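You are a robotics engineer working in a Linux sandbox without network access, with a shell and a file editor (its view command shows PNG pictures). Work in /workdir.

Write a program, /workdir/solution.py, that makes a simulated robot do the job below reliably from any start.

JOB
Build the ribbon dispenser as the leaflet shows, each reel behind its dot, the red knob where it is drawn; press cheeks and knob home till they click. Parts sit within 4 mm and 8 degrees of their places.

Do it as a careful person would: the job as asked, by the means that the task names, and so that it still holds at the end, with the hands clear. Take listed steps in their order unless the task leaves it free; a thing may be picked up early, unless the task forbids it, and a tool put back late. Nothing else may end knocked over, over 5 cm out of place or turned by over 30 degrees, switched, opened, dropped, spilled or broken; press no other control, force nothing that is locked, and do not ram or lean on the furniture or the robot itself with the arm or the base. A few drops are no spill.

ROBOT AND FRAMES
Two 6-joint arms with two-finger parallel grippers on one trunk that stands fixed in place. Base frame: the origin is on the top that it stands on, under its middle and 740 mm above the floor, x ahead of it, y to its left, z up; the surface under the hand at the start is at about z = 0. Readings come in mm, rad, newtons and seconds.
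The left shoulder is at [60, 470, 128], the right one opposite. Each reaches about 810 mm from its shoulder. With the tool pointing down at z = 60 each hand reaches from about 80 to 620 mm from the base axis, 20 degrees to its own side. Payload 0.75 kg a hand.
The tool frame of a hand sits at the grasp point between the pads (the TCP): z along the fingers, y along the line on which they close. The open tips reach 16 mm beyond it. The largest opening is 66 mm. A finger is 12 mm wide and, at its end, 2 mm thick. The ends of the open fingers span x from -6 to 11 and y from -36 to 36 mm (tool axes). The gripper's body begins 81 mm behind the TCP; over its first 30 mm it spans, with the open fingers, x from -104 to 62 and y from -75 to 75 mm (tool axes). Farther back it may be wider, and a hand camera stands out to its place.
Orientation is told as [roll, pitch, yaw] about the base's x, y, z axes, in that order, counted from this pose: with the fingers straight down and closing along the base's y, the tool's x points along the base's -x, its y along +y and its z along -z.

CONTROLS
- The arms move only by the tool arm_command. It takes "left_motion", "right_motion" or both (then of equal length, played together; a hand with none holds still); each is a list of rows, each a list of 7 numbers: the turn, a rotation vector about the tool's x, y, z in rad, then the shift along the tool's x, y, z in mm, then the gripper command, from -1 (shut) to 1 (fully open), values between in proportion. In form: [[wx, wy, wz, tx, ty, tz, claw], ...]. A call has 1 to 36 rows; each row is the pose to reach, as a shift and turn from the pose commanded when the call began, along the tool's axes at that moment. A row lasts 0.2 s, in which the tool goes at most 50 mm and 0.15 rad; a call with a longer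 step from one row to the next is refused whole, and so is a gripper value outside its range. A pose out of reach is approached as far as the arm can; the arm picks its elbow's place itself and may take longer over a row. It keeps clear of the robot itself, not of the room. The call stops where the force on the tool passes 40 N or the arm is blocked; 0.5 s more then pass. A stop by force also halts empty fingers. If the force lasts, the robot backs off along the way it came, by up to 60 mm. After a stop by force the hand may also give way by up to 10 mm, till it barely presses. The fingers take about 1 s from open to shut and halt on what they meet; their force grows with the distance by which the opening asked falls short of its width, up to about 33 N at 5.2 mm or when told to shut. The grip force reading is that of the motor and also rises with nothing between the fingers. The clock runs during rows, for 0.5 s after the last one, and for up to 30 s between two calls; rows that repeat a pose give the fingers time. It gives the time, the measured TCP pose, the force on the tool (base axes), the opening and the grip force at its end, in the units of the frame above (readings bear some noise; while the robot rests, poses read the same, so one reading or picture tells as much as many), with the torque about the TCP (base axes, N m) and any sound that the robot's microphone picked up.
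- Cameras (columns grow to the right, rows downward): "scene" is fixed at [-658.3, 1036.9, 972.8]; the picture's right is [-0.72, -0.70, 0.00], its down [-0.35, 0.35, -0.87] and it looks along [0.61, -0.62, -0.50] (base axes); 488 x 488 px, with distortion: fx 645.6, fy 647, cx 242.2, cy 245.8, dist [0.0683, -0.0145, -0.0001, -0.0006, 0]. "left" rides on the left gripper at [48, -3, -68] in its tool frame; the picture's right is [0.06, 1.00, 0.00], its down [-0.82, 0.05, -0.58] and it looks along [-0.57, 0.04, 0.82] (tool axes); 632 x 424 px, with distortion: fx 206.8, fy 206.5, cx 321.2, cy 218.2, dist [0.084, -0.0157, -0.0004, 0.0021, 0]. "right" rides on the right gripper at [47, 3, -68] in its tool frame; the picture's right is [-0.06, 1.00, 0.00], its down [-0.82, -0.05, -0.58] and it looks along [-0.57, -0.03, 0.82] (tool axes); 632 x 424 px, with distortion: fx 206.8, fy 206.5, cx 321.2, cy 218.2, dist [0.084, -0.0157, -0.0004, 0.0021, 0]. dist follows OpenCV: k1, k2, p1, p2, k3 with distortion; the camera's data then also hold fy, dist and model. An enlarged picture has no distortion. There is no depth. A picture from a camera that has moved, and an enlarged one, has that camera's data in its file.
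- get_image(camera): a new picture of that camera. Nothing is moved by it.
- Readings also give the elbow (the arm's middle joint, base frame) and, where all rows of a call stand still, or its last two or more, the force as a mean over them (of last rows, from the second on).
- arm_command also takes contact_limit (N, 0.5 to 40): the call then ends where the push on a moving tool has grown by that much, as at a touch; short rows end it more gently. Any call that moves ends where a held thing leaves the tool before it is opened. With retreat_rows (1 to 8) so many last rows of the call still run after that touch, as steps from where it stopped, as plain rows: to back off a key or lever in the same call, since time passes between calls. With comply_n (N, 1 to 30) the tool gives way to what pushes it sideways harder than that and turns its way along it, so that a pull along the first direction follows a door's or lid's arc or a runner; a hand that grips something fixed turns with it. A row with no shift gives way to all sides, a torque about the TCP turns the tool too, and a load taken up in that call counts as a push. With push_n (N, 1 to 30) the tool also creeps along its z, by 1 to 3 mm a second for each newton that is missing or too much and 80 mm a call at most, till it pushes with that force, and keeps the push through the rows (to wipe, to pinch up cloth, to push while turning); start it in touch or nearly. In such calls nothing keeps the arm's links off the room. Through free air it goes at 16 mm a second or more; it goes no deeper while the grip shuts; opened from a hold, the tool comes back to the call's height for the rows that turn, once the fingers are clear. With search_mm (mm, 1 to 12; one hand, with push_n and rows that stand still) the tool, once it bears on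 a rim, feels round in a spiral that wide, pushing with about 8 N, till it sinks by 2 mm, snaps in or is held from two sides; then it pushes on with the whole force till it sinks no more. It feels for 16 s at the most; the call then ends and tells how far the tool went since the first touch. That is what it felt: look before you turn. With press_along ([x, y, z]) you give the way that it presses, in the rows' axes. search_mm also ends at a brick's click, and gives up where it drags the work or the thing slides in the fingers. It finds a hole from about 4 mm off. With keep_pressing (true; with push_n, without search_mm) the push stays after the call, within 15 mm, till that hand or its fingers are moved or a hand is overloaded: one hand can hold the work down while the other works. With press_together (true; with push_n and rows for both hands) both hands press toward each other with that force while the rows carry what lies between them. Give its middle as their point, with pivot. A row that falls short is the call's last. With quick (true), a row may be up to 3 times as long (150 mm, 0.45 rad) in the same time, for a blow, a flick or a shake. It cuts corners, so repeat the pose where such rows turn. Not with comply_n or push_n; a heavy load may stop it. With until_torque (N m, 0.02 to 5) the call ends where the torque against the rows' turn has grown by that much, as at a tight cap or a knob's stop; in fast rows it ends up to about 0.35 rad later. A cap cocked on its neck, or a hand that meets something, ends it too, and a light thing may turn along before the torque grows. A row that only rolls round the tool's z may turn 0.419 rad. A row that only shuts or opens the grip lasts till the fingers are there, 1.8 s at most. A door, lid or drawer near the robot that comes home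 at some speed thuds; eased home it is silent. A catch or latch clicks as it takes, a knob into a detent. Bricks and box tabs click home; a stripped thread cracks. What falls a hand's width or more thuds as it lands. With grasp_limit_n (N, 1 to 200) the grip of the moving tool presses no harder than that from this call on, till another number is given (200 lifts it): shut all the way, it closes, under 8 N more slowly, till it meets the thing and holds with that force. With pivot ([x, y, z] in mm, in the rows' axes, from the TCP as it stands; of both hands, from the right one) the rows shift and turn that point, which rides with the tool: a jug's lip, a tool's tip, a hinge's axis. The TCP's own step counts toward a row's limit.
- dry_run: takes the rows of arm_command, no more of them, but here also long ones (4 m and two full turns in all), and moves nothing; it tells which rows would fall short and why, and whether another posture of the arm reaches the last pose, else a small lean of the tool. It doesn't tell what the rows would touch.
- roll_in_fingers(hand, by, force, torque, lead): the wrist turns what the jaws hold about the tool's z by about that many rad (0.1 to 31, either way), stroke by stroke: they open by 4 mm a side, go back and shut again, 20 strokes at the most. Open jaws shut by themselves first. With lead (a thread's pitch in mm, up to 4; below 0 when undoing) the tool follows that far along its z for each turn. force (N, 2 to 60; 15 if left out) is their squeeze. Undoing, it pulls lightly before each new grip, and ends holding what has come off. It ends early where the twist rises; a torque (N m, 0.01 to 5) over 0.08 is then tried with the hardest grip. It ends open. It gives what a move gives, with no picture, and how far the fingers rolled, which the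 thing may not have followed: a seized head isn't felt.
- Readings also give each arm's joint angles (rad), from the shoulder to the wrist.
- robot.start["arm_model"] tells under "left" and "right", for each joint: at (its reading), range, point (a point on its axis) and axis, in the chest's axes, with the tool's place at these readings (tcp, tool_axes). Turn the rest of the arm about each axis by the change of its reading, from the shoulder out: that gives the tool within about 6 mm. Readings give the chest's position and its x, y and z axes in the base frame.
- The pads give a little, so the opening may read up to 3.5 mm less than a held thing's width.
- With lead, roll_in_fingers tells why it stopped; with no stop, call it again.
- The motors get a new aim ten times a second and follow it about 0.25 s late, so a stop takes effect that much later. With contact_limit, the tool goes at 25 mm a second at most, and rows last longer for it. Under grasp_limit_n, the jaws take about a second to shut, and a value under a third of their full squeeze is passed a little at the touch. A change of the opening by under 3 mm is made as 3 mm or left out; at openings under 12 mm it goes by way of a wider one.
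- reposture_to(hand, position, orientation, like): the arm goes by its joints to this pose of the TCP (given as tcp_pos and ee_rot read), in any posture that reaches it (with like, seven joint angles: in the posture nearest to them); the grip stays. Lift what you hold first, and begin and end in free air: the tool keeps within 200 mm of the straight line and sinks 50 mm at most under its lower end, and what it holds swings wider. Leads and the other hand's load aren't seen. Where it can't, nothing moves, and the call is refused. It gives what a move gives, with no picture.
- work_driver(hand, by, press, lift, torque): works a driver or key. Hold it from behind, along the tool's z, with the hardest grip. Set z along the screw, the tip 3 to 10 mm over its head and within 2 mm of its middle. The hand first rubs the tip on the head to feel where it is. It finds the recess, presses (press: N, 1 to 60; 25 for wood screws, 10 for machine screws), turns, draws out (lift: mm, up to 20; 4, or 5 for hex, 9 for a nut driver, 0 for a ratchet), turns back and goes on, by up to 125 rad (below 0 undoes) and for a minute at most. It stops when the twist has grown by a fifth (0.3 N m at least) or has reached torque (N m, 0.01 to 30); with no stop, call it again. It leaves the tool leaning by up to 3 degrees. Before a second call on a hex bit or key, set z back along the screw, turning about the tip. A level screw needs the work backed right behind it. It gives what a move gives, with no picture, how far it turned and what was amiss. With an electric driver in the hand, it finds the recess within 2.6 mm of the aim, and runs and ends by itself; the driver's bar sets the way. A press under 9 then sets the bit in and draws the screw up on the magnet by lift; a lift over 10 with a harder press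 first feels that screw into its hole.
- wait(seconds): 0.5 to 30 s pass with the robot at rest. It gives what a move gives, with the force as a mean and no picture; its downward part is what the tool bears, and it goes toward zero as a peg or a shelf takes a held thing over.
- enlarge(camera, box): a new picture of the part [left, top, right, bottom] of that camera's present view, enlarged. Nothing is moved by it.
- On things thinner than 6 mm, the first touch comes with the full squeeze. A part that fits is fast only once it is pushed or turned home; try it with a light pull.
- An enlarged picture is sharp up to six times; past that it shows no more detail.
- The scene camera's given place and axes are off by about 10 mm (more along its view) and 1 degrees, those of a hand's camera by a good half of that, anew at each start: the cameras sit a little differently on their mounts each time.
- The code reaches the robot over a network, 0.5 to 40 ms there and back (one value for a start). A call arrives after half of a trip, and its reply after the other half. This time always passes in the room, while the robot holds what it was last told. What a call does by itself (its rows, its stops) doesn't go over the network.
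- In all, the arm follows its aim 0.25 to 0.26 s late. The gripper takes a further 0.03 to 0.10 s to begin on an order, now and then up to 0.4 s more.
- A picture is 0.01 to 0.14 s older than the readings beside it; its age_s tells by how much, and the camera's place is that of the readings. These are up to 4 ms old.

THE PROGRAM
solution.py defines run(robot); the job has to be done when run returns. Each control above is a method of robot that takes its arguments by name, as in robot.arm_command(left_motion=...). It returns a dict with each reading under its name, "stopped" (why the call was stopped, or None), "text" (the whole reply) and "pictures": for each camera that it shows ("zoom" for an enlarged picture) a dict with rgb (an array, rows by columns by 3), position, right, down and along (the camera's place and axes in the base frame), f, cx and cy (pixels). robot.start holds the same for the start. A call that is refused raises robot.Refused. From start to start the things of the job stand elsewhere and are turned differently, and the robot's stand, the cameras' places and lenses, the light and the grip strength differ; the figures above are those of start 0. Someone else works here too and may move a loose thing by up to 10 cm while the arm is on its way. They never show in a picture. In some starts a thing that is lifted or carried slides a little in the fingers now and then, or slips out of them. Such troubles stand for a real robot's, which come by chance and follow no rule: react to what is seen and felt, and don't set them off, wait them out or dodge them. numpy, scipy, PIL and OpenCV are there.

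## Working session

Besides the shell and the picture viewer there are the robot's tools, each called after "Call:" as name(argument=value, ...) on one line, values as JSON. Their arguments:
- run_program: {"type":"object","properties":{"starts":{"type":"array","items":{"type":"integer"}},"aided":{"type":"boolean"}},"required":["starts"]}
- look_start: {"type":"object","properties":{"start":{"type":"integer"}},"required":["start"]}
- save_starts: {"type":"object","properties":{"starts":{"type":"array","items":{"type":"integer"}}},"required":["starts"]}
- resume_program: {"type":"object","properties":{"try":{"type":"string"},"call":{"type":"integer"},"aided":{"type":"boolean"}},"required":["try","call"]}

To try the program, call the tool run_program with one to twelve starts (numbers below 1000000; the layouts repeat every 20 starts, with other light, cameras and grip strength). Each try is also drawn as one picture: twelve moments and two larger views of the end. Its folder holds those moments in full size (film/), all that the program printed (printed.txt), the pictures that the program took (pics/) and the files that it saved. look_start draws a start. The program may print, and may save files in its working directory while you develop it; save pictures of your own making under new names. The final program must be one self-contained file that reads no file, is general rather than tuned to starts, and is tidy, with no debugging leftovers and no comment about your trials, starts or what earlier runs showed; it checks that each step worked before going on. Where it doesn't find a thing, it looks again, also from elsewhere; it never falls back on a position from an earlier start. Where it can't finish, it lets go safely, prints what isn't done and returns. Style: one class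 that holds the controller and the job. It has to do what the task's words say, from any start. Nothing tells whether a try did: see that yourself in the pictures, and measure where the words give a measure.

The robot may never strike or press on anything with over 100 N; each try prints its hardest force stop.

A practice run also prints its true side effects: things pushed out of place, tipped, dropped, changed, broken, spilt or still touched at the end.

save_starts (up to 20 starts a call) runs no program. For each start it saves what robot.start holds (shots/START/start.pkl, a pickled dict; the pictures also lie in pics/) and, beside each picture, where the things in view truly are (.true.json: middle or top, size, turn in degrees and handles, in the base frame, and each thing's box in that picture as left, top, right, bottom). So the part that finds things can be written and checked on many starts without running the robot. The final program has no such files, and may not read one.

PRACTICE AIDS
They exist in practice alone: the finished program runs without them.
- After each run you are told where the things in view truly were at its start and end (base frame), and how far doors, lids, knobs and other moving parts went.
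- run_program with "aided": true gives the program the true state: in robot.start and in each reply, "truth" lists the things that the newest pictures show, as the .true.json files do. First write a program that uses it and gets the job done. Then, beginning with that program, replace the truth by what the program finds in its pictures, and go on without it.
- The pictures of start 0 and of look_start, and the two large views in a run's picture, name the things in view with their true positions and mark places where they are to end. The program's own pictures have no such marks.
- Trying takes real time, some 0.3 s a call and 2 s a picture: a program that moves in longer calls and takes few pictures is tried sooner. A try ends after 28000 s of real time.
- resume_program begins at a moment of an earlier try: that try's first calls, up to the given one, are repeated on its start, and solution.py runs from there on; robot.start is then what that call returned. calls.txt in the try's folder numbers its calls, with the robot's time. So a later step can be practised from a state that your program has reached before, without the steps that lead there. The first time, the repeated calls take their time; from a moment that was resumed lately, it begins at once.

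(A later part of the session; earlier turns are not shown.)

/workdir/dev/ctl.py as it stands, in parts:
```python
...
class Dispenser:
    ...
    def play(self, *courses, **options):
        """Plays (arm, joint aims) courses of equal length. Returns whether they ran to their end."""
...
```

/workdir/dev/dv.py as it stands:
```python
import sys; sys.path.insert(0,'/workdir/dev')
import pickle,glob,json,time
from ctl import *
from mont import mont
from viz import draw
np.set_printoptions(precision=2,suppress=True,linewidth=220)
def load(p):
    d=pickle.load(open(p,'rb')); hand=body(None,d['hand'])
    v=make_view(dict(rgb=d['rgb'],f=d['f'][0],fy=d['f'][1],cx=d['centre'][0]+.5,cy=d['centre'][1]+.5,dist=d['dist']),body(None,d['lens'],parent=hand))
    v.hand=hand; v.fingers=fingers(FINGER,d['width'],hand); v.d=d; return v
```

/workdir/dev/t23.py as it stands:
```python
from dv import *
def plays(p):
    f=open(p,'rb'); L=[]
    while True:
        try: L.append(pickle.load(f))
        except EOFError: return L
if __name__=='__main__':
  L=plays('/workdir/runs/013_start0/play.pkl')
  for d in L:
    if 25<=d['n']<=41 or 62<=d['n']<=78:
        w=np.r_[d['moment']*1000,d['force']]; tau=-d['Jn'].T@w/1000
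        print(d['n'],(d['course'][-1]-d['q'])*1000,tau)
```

```bash
cd /workdir/dev; python3 - <<'E'
from t23 import *
L=plays('/workdir/runs/015_start13/play.pkl')
for d in L:
    if 158<=d['n']<=196:
        J=d['Jn']
        print(d['n'],d['who'],len(d['course']),'hand',d['hand'][:3,3],'aim-q',(J@(d['course'][-1]-d['q']))[3:],'first-q0',(J@(d['course'][0]-d['q0']))[3:],'bias',(J@d['bias'])[3:],'F',d['force'],(d['stopped'] or '')[:30])
E
sed -n 160,172p ../runs/015_start13/calls.txt | cut -c1-300
```

```text
158 settle 4 hand [ 246.26 -119.95   57.76] aim-q [ 2.96 -3.73 20.04] first-q0 [ 5.91 -4.84 30.27] bias [ 0.68 -4.82 18.31] F [-0.2 -1.5 -0.1] 
159 settle 4 hand [ 248.74 -119.67   57.97] aim-q [ 1.85 -3.36 20.88] first-q0 [ 6.97 -4.33 30.65] bias [ 2.06 -4.16 19.36] F [ 1.1 -2.5 -1.1] 
160 settle 4 hand [ 247.95 -118.55   56.49] aim-q [ 2.54 -4.05 23.25] first-q0 [ 2.59 -4.82 31.3 ] bias [ 1.95 -3.73 20.23] F [ 1.3 -3.5  0. ] 
161 settle 4 hand [ 247.76 -118.45   56.9 ] aim-q [ 3.09 -4.31 24.66] first-q0 [ 3.73 -6.08 34.6 ] bias [ 2.3  -3.9  22.04] F [ 0.2 -2.4 -0.1] 
162 settle 4 hand [ 247.07 -117.95   59.69] aim-q [ 4.22 -4.95 23.41] first-q0 [ 6.05 -5.73 35.77] bias [ 2.73 -4.04 23.59] F [ 0.6 -0.3  0.9] 
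163 settle 4 hand [ 249.   -118.67   62.7 ] aim-q [ 3.16 -4.66 20.36] first-q0 [ 7.09 -5.15 17.51] bias [ 3.58 -4.44 23.54] F [-0.4  2.9 -1. ] 
164 move 6 hand [ 248.58 -120.08   61.97] aim-q [ 3.6  -3.3  18.08] first-q0 [ 2.66 -2.73 12.15] bias [ 3.58 -4.46 23.58] F [-1.3  2.5 -0.2] 
165 run 3 hand [ 248.82 -119.94   44.05] aim-q [ 2.87 -5.27 35.7 ] first-q0 [ 3.92 -3.66 18.15] bias [ 3.85 -5.35 23.58] F [0.3 3.2 5.1] stopped in row 3 (left hand): 
166 move 22 hand [ 252.16 -123.81   65.63] aim-q [-1.52 -1.31  4.44] first-q0 [ 4.1  -4.54 18.21] bias [ 3.5  -4.31 23.8 ] F [-0.2 -0.6 -0.7] 
169 run 6 hand [ 251.29 -123.54   81.95] aim-q [-0.48 -1.71 13.12] first-q0 [-0.32 -1.    6.93] bias [ 3.26 -3.58 23.79] F [-0.9  1.  -1.5] 
171 move 11 hand [ 246.66 -121.89   59.98] aim-q [ 4.35 -2.82 20.87] first-q0 [ 5.2  -3.06 28.28] bias [ 3.59 -4.8  23.72] F [ 0.4 -1.7 -0.9] 
174 settle 5 hand [ 247.34 -121.34   59.66] aim-q [ 3.59 -3.33 20.74] first-q0 [ 6.31 -2.75 27.75] bias [ 3.6  -4.85 23.72] F [ 0.6 -2.7 -0.1] 
175 settle 4 hand [ 247.7  -118.9    58.22] aim-q [ 3.31 -4.86 20.38] first-q0 [ 2.92 -0.48  9.25] bias [ 3.63 -3.99 21.85] F [-1.1  1.  -0.5] 
176 settle 4 hand [ 246.05 -119.3    57.19] aim-q [ 4.74 -5.02 20.49] first-q0 [ 2.33 -3.49  9.9 ] bias [ 3.45 -4.55 20.97] F [-0.7  0.8 -0.4] 
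177 settle 4 hand [ 247.86 -119.62   57.2 ] aim-q [ 3.71 -4.99 20.25] first-q0 [ 5.73 -5.69 14.44] bias [ 4.22 -4.83 20.72] F [-0.5 -0.6 -0.8] 
178 move 5 hand [ 247.34 -119.91   56.19] aim-q [ 3.95 -4.81 17.96] first-q0 [ 2.85 -3.09  9.08] bias [ 3.93 -4.95 20.43] F [-0.1 -1.  -0.5] 
179 run 3 hand [ 248.78 -120.05   43.44] aim-q [ 2.17 -5.41 30.58] first-q0 [ 4.16 -5.13 17.95] bias [ 4.14 -5.36 20.42] F [-1.5  2.2  4.2] stopped in row 3 (left hand): 
182 run 6 hand [ 247.86 -118.     50.84] aim-q [ 1.2  -2.24 17.65] first-q0 [0.98 0.6  2.9 ] bias [ 4.02 -5.13 20.36] F [ 1.2 -5.6 -3.7] 
184 move 8 hand [ 246.65 -117.02   53.53] aim-q [ 3.39 -8.05 25.28] first-q0 [ 1.16 -5.86 28.43] bias [ 3.84 -5.29 20.49] F [-0.9  2.  -0.4] 
187 settle 6 hand [ 248.96 -118.22   59.58] aim-q [-0.42 -5.05 19.44] first-q0 [ 1.96 -6.1  16.12] bias [ 3.73 -5.03 20.53] F [ 0.3 -1.7  0. ] 
188 settle 4 hand [ 246.39 -117.39   58.19] aim-q [-0.3  -5.91 20.13] first-q0 [-4.78 -5.16 24.46] bias [ 1.24 -5.11 19.82] F [ 0.5 -0.3 -0.5] 
189 settle 4 hand [ 244.88 -119.01   59.05] aim-q [ 0.24 -4.76 19.46] first-q0 [-3.11 -6.94 20.37] bias [ 0.28 -5.56 20.05] F [ 0.4 -1.6 -0.1] 
190 settle 4 hand [ 245.23 -117.79   58.4 ] aim-q [-0.08 -5.5  19.76] first-q0 [ 2.37 -4.99 21.01] bias [ 0.27 -5.1  19.66] F [-0.9  0.6 -0.5] 
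191 move 5 hand [ 244.4  -118.99   56.47] aim-q [ 0.56 -4.59 18.75] first-q0 [-0.83 -3.58  8.68] bias [ 0.08 -5.39 19.74] F [-0.3 -0.1  0. ] 
192 run 3 hand [ 244.29 -118.89   43.9 ] aim-q [ 0.34 -5.94 30.84] first-q0 [ 0.82 -4.93 18.77] bias [ 0.32 -5.81 19.75] F [0.2 1.5 2.1] stopped in row 3 (left hand): 
193 move 19 hand [ 244.03 -122.65   62.09] aim-q [ 2.17 -0.97  2.63] first-q0 [-0.23 -5.6  14.65] bias [ 0.14 -5.15 19.91] F [-0.2  1.8 -1. ] 
196 run 6 hand [ 243.98 -121.23   72.84] aim-q [ 2.44 -2.59 16.87] first-q0 [ 3.02 -0.21  5.23] bias [-0.03 -4.8  19.88] F [-0.7 -0.2 -0.5] 
160 294.6 s arm_command
161 296.0 s arm_command
162 297.3 s arm_command
163 298.6 s arm_command
164 300.4 s arm_command
165 311.3 s arm_command
166 316.3 s arm_command
167 316.3 s enlarge
168 316.4 s enlarge
169 318.2 s arm_command
170 318.9 s reposture_to
171 321.7 s arm_command
172 321.7 s enlarge
```

```bash
cd /workdir; ls shots/0 shots/0/pics; python3 - <<'E'
import json,glob,collections,numpy as np
D=collections.defaultdict(list)
for s in range(20):
    seen={}
    for f in glob.glob(f'/workdir/shots/{s}/pics/*.true.json'):
        t=json.load(open(f))
        t=t if isinstance(t,list) else t.get('things',t)
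        for x in t: seen[(x['name'],tuple(x.get('middle',x.get('top',[0]))))]=x
    for (n,_),x in seen.items(): D[n].append((s,x))
for n,L in D.items():
    print(n,len(L),{k:v for k,v in L[0][1].items() if k!='box'})
for n in ('parts board','reel rack'):
    for s,x in D[n]: print(n,s,x.get('middle'),x.get('size'),x.get('turn'),end=' | ')
    print()
E
```

```text
shots/0:
pics
start.pkl

shots/0/pics:
000_left.json
000_left.png
000_left.true.json
000_right.json
000_right.png
000_right.true.json
000_scene.json
000_scene.png
000_scene.true.json
dispenser base 20 {'name': 'dispenser base', 'centre': [252.0, -36.0, 14.0], 'size': [240.0, 97.0, 28.0], 'yaw': -88.0, 'tilt': 0, 'foot_top_z': [0.0, 28.0]}
satin reel 20 {'name': 'satin reel', 'centre': [421.0, -112.0, 36.0], 'size': [56.0, 56.0, 22.0], 'yaw': -180.0, 'tilt': 90, 'foot_top_z': [7.0, 65.0]}
dispenser rod 20 {'name': 'dispenser rod', 'centre': [395.0, 183.0, 27.0], 'size': [22.0, 22.0, 248.0], 'yaw': 0.0, 'tilt': 90, 'foot_top_z': [14.0, 40.0]}
end cheek 20 {'name': 'end cheek', 'centre': [474.0, 87.0, 39.0], 'size': [10.0, 50.0, 62.0], 'yaw': -90.0, 'tilt': 0, 'foot_top_z': [8.0, 70.0]}
rod knob 19 {'name': 'rod knob', 'centre': [483.0, 317.0, 19.0], 'size': [24.0, 24.0, 21.0], 'yaw': 104.0, 'tilt': 0, 'foot_top_z': [8.0, 29.0]}
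reel rack 20 {'name': 'reel rack', 'centre': [420.0, -140.0, 8.0], 'size': [230.0, 80.0, 16.0], 'yaw': -90.0, 'tilt': 0, 'foot_top_z': [0.0, 16.0]}
parts board 19 {'name': 'parts board', 'centre': [441.0, 182.0, 14.0], 'size': [290.0, 140.0, 27.0], 'yaw': -90.0, 'tilt': 0, 'foot_top_z': [0.0, 27.0]}
dispenser leaflet 20 {'name': 'dispenser leaflet', 'centre': [635.0, -18.0, 133.0], 'size': [420.0, 193.0, 265.0], 'yaw': -90.0, 'tilt': 0, 'foot_top_z': [0.0, 265.0]}
teal t-shirt 13 {'name': 'teal t-shirt', 'centre': [330.0, 523.0, 36.0], 'corners': [[231.0, 452.0, 8.0], [280.0, 422.0, 8.0], [448.0, 571.0, 12.0], [365.0, 623.0, 6.0]], 'top_z': 115.0, 'own_corners': [[335.0, 444.0, 5.0], [327.0, 516.0, 5.0], [429.0, 572.0, 5.0], [254.0, 468.0, 5.0]], 'lies_open': 0.2, 'neck': [353.0, 607.0, 9.0]}
washing tub 11 {'name': 'washing tub', 'centre': [340.0, 520.0, 35.0], 'size': [285.0, 215.0, 70.0], 'yaw': 0.0, 'tilt': 0, 'foot_top_z': [0.0, 70.0]}
checked napkin 2 {'name': 'checked napkin', 'centre': [309.0, -634.0, 20.0], 'corners': [[237.0, -585.0, 1.0], [304.0, -717.0, 22.0], [401.0, -633.0, 2.0], [365.0, -513.0, 3.0]], 'top_z': 60.0, 'own_corners': [[237.0, -585.0, 1.0], [278.0, -693.0, 1.0], [277.0, -670.0, 38.0], [365.0, -513.0, 3.0]], 'lies_open': 0.22}
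parts board 0 None [290.0, 140.0, 27.0] None | parts board 1 None [290.0, 140.0, 27.0] None | parts board 2 None [290.0, 140.0, 27.0] None | parts board 3 None [290.0, 140.0, 27.0] None | parts board 4 None [290.0, 140.0, 27.0] None | parts board 5 None [290.0, 140.0, 27.0] None | parts board 6 None [290.0, 140.0, 27.0] None | parts board 7 None [290.0, 140.0, 27.0] None | parts board 8 None [290.0, 140.0, 27.0] None | parts board 9 None [290.0, 140.0, 27.0] None | parts board 10 None [290.0, 140.0, 27.0] None | parts board 11 None [290.0, 140.0, 27.0] None | parts board 12 None [290.0, 140.0, 27.0] None | parts board 13 None [290.0, 140.0, 27.0] None | parts board 14 None [290.0, 140.0, 27.0] None | parts board 15 None [290.0, 140.0, 27.0] None | parts board 16 None [290.0, 140.0, 27.0] None | parts board 17 None [290.0, 140.0, 27.0] None | parts board 18 None [290.0, 140.0, 27.0] None | 
reel rack 0 None [230.0, 80.0, 16.0] None | reel rack 1 None [230.0, 80.0, 16.0] None | reel rack 2 None [230.0, 80.0, 16.0] None | reel rack 3 None [230.0, 80.0, 16.0] None | reel rack 4 None [230.0, 80.0, 16.0] None | reel rack 5 None [230.0, 80.0, 16.0] None | reel rack 6 None [230.0, 80.0, 16.0] None | reel rack 7 None [230.0, 80.0, 16.0] None | reel rack 8 None [230.0, 80.0, 16.0] None | reel rack 9 None [230.0, 80.0, 16.0] None | reel rack 10 None [230.0, 80.0, 16.0] None | reel rack 11 None [230.0, 80.0, 16.0] None | reel rack 12 None [230.0, 80.0, 16.0] None | reel rack 13 None [230.0, 80.0, 16.0] None | reel rack 14 None [230.0, 80.0, 16.0] None | reel rack 15 None [230.0, 80.0, 16.0] None | reel rack 16 None [230.0, 80.0, 16.0] None | reel rack 17 None [230.0, 80.0, 16.0] None | reel rack 18 None [230.0, 80.0, 16.0] None | reel rack 19 None [230.0, 80.0, 16.0] None | 
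```

View /workdir/runs/012_start0/film/11_477s.png

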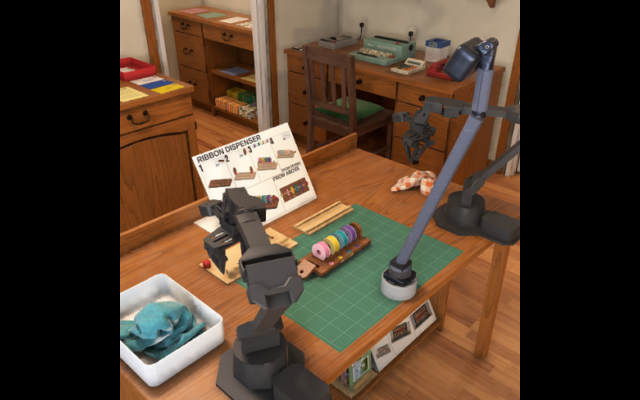

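```bash
cd /workdir; python3 - <<'E'
import json,glob,collections,numpy as np
for s in range(20):
    seen={}
    for f in glob.glob(f'/workdir/shots/{s}/pics/*.true.json'):
        t=json.load(open(f))
        t=t if isinstance(t,list) else t.get('things',t)
        for x in t: seen[(x['name'],tuple(x['centre']))]=x
    print(s,' '.join(f"{n.split()[-1]}{tuple(int(v) for v in c[:2])}{int(x.get('yaw',0))}" for (n,c),x in sorted(seen.items()) if n.split()[-1] in('board','rack','tub','knob','cheek','rod','napkin','base')).replace(', ',','))
E
```

```text
0 base(252,-36)-88 rod(395,183)0 cheek(474,87)-90 cheek(474,162)-90 board(441,182)-90 rack(420,-140)-90 knob(483,317)104
1 base(228,-83)68 rod(379,138)-3 cheek(454,39)-92 cheek(457,114)-92 board(425,135)-92 rack(420,-190)-90 knob(466,157)0
2 base(218,-37)-150 rod(384,141)0 cheek(463,45)-90 cheek(463,120)-90 board(430,140)-90 rack(420,-190)-90 knob(483,189)-2
3 base(235,-66)-124 rod(382,192)0 cheek(461,96)-90 cheek(461,171)-90 board(428,191)-90 rack(420,-140)-90 knob(463,207)154
4 base(217,68)-109 rod(387,132)3 cheek(467,115)-87 cheek(471,40)-87 board(433,134)-87 rack(420,-190)-90 knob(463,200)93 tub(340,520)0
5 base(224,-116)92 rod(384,191)0 cheek(463,95)-90 cheek(463,170)-90 board(430,190)-90 rack(420,-140)-90 knob(482,346)-82
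6 base(218,-69)-102 rod(377,35)4 cheek(457,19)-86 cheek(462,-56)-86 board(422,37)-86 rack(420,-290)-90 knob(463,175)-169 tub(340,420)0
7 base(238,-223)-167 rod(383,40)-2 cheek(458,-59)-92 cheek(461,16)-92 board(429,37)-92 rack(420,-290)-90 knob(477,164)-109
8 base(237,-108)-104 rod(394,88)-1 cheek(471,-10)-91 cheek(472,65)-91 board(440,86)-91 rack(420,-240)-90 knob(482,109)-166 tub(340,470)0
9 base(234,-186)52 rod(384,91)0 cheek(463,-5)-90 cheek(463,70)-90 board(430,90)-90 rack(420,-240)-90 knob(475,183)27 tub(340,470)0
10 base(240,-81)102 rod(384,41)0 cheek(463,-55)-90 cheek(463,20)-90 board(430,40)-90 rack(420,-290)-90 knob(483,167)-48 tub(340,420)0
11 base(277,-35)-83 rod(384,191)0 cheek(463,95)-90 cheek(463,170)-90 board(430,190)-90 rack(420,-140)-90 knob(469,291)-80 tub(340,570)0
12 base(224,39)-86 rod(388,140)0 cheek(467,119)-90 cheek(468,44)-90 board(434,139)-90 rack(420,-190)-90 knob(466,240)-56
13 base(253,-42)-102 rod(384,141)0 cheek(463,45)-90 cheek(463,120)-90 board(430,140)-90 rack(420,-190)-90 knob(461,222)75 tub(340,520)0
14 base(244,-75)-104 rod(384,41)0 cheek(463,-55)-90 cheek(463,20)-90 board(430,40)-90 rack(420,-290)-90 knob(461,173)-129 tub(340,420)0
15 base(229,-47)76 rod(384,191)0 cheek(463,95)-90 cheek(463,170)-90 board(430,190)-90 rack(420,-140)-90 knob(465,321)32 tub(340,570)0
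16 napkin(309,-634)0 base(224,-20)79 rod(384,141)0 cheek(463,45)-90 cheek(463,120)-90 board(430,140)-90 rack(420,-190)-90 knob(461,248)102 tub(340,520)0
17 base(285,-221)92 rod(384,91)0 cheek(463,-5)-90 cheek(463,70)-90 board(430,90)-90 rack(420,-240)-90
18 base(261,-53)108 rod(384,191)0 cheek(463,95)-90 cheek(463,170)-90 board(430,190)-90 rack(420,-140)-90 knob(470,310)94
19 napkin(309,-733)0 base(235,-258)2 rod(374,33)0 cheek(453,-63)-90 cheek(453,12)-90 rack(420,-290)-90 knob(471,135)-29 tub(340,420)0
```

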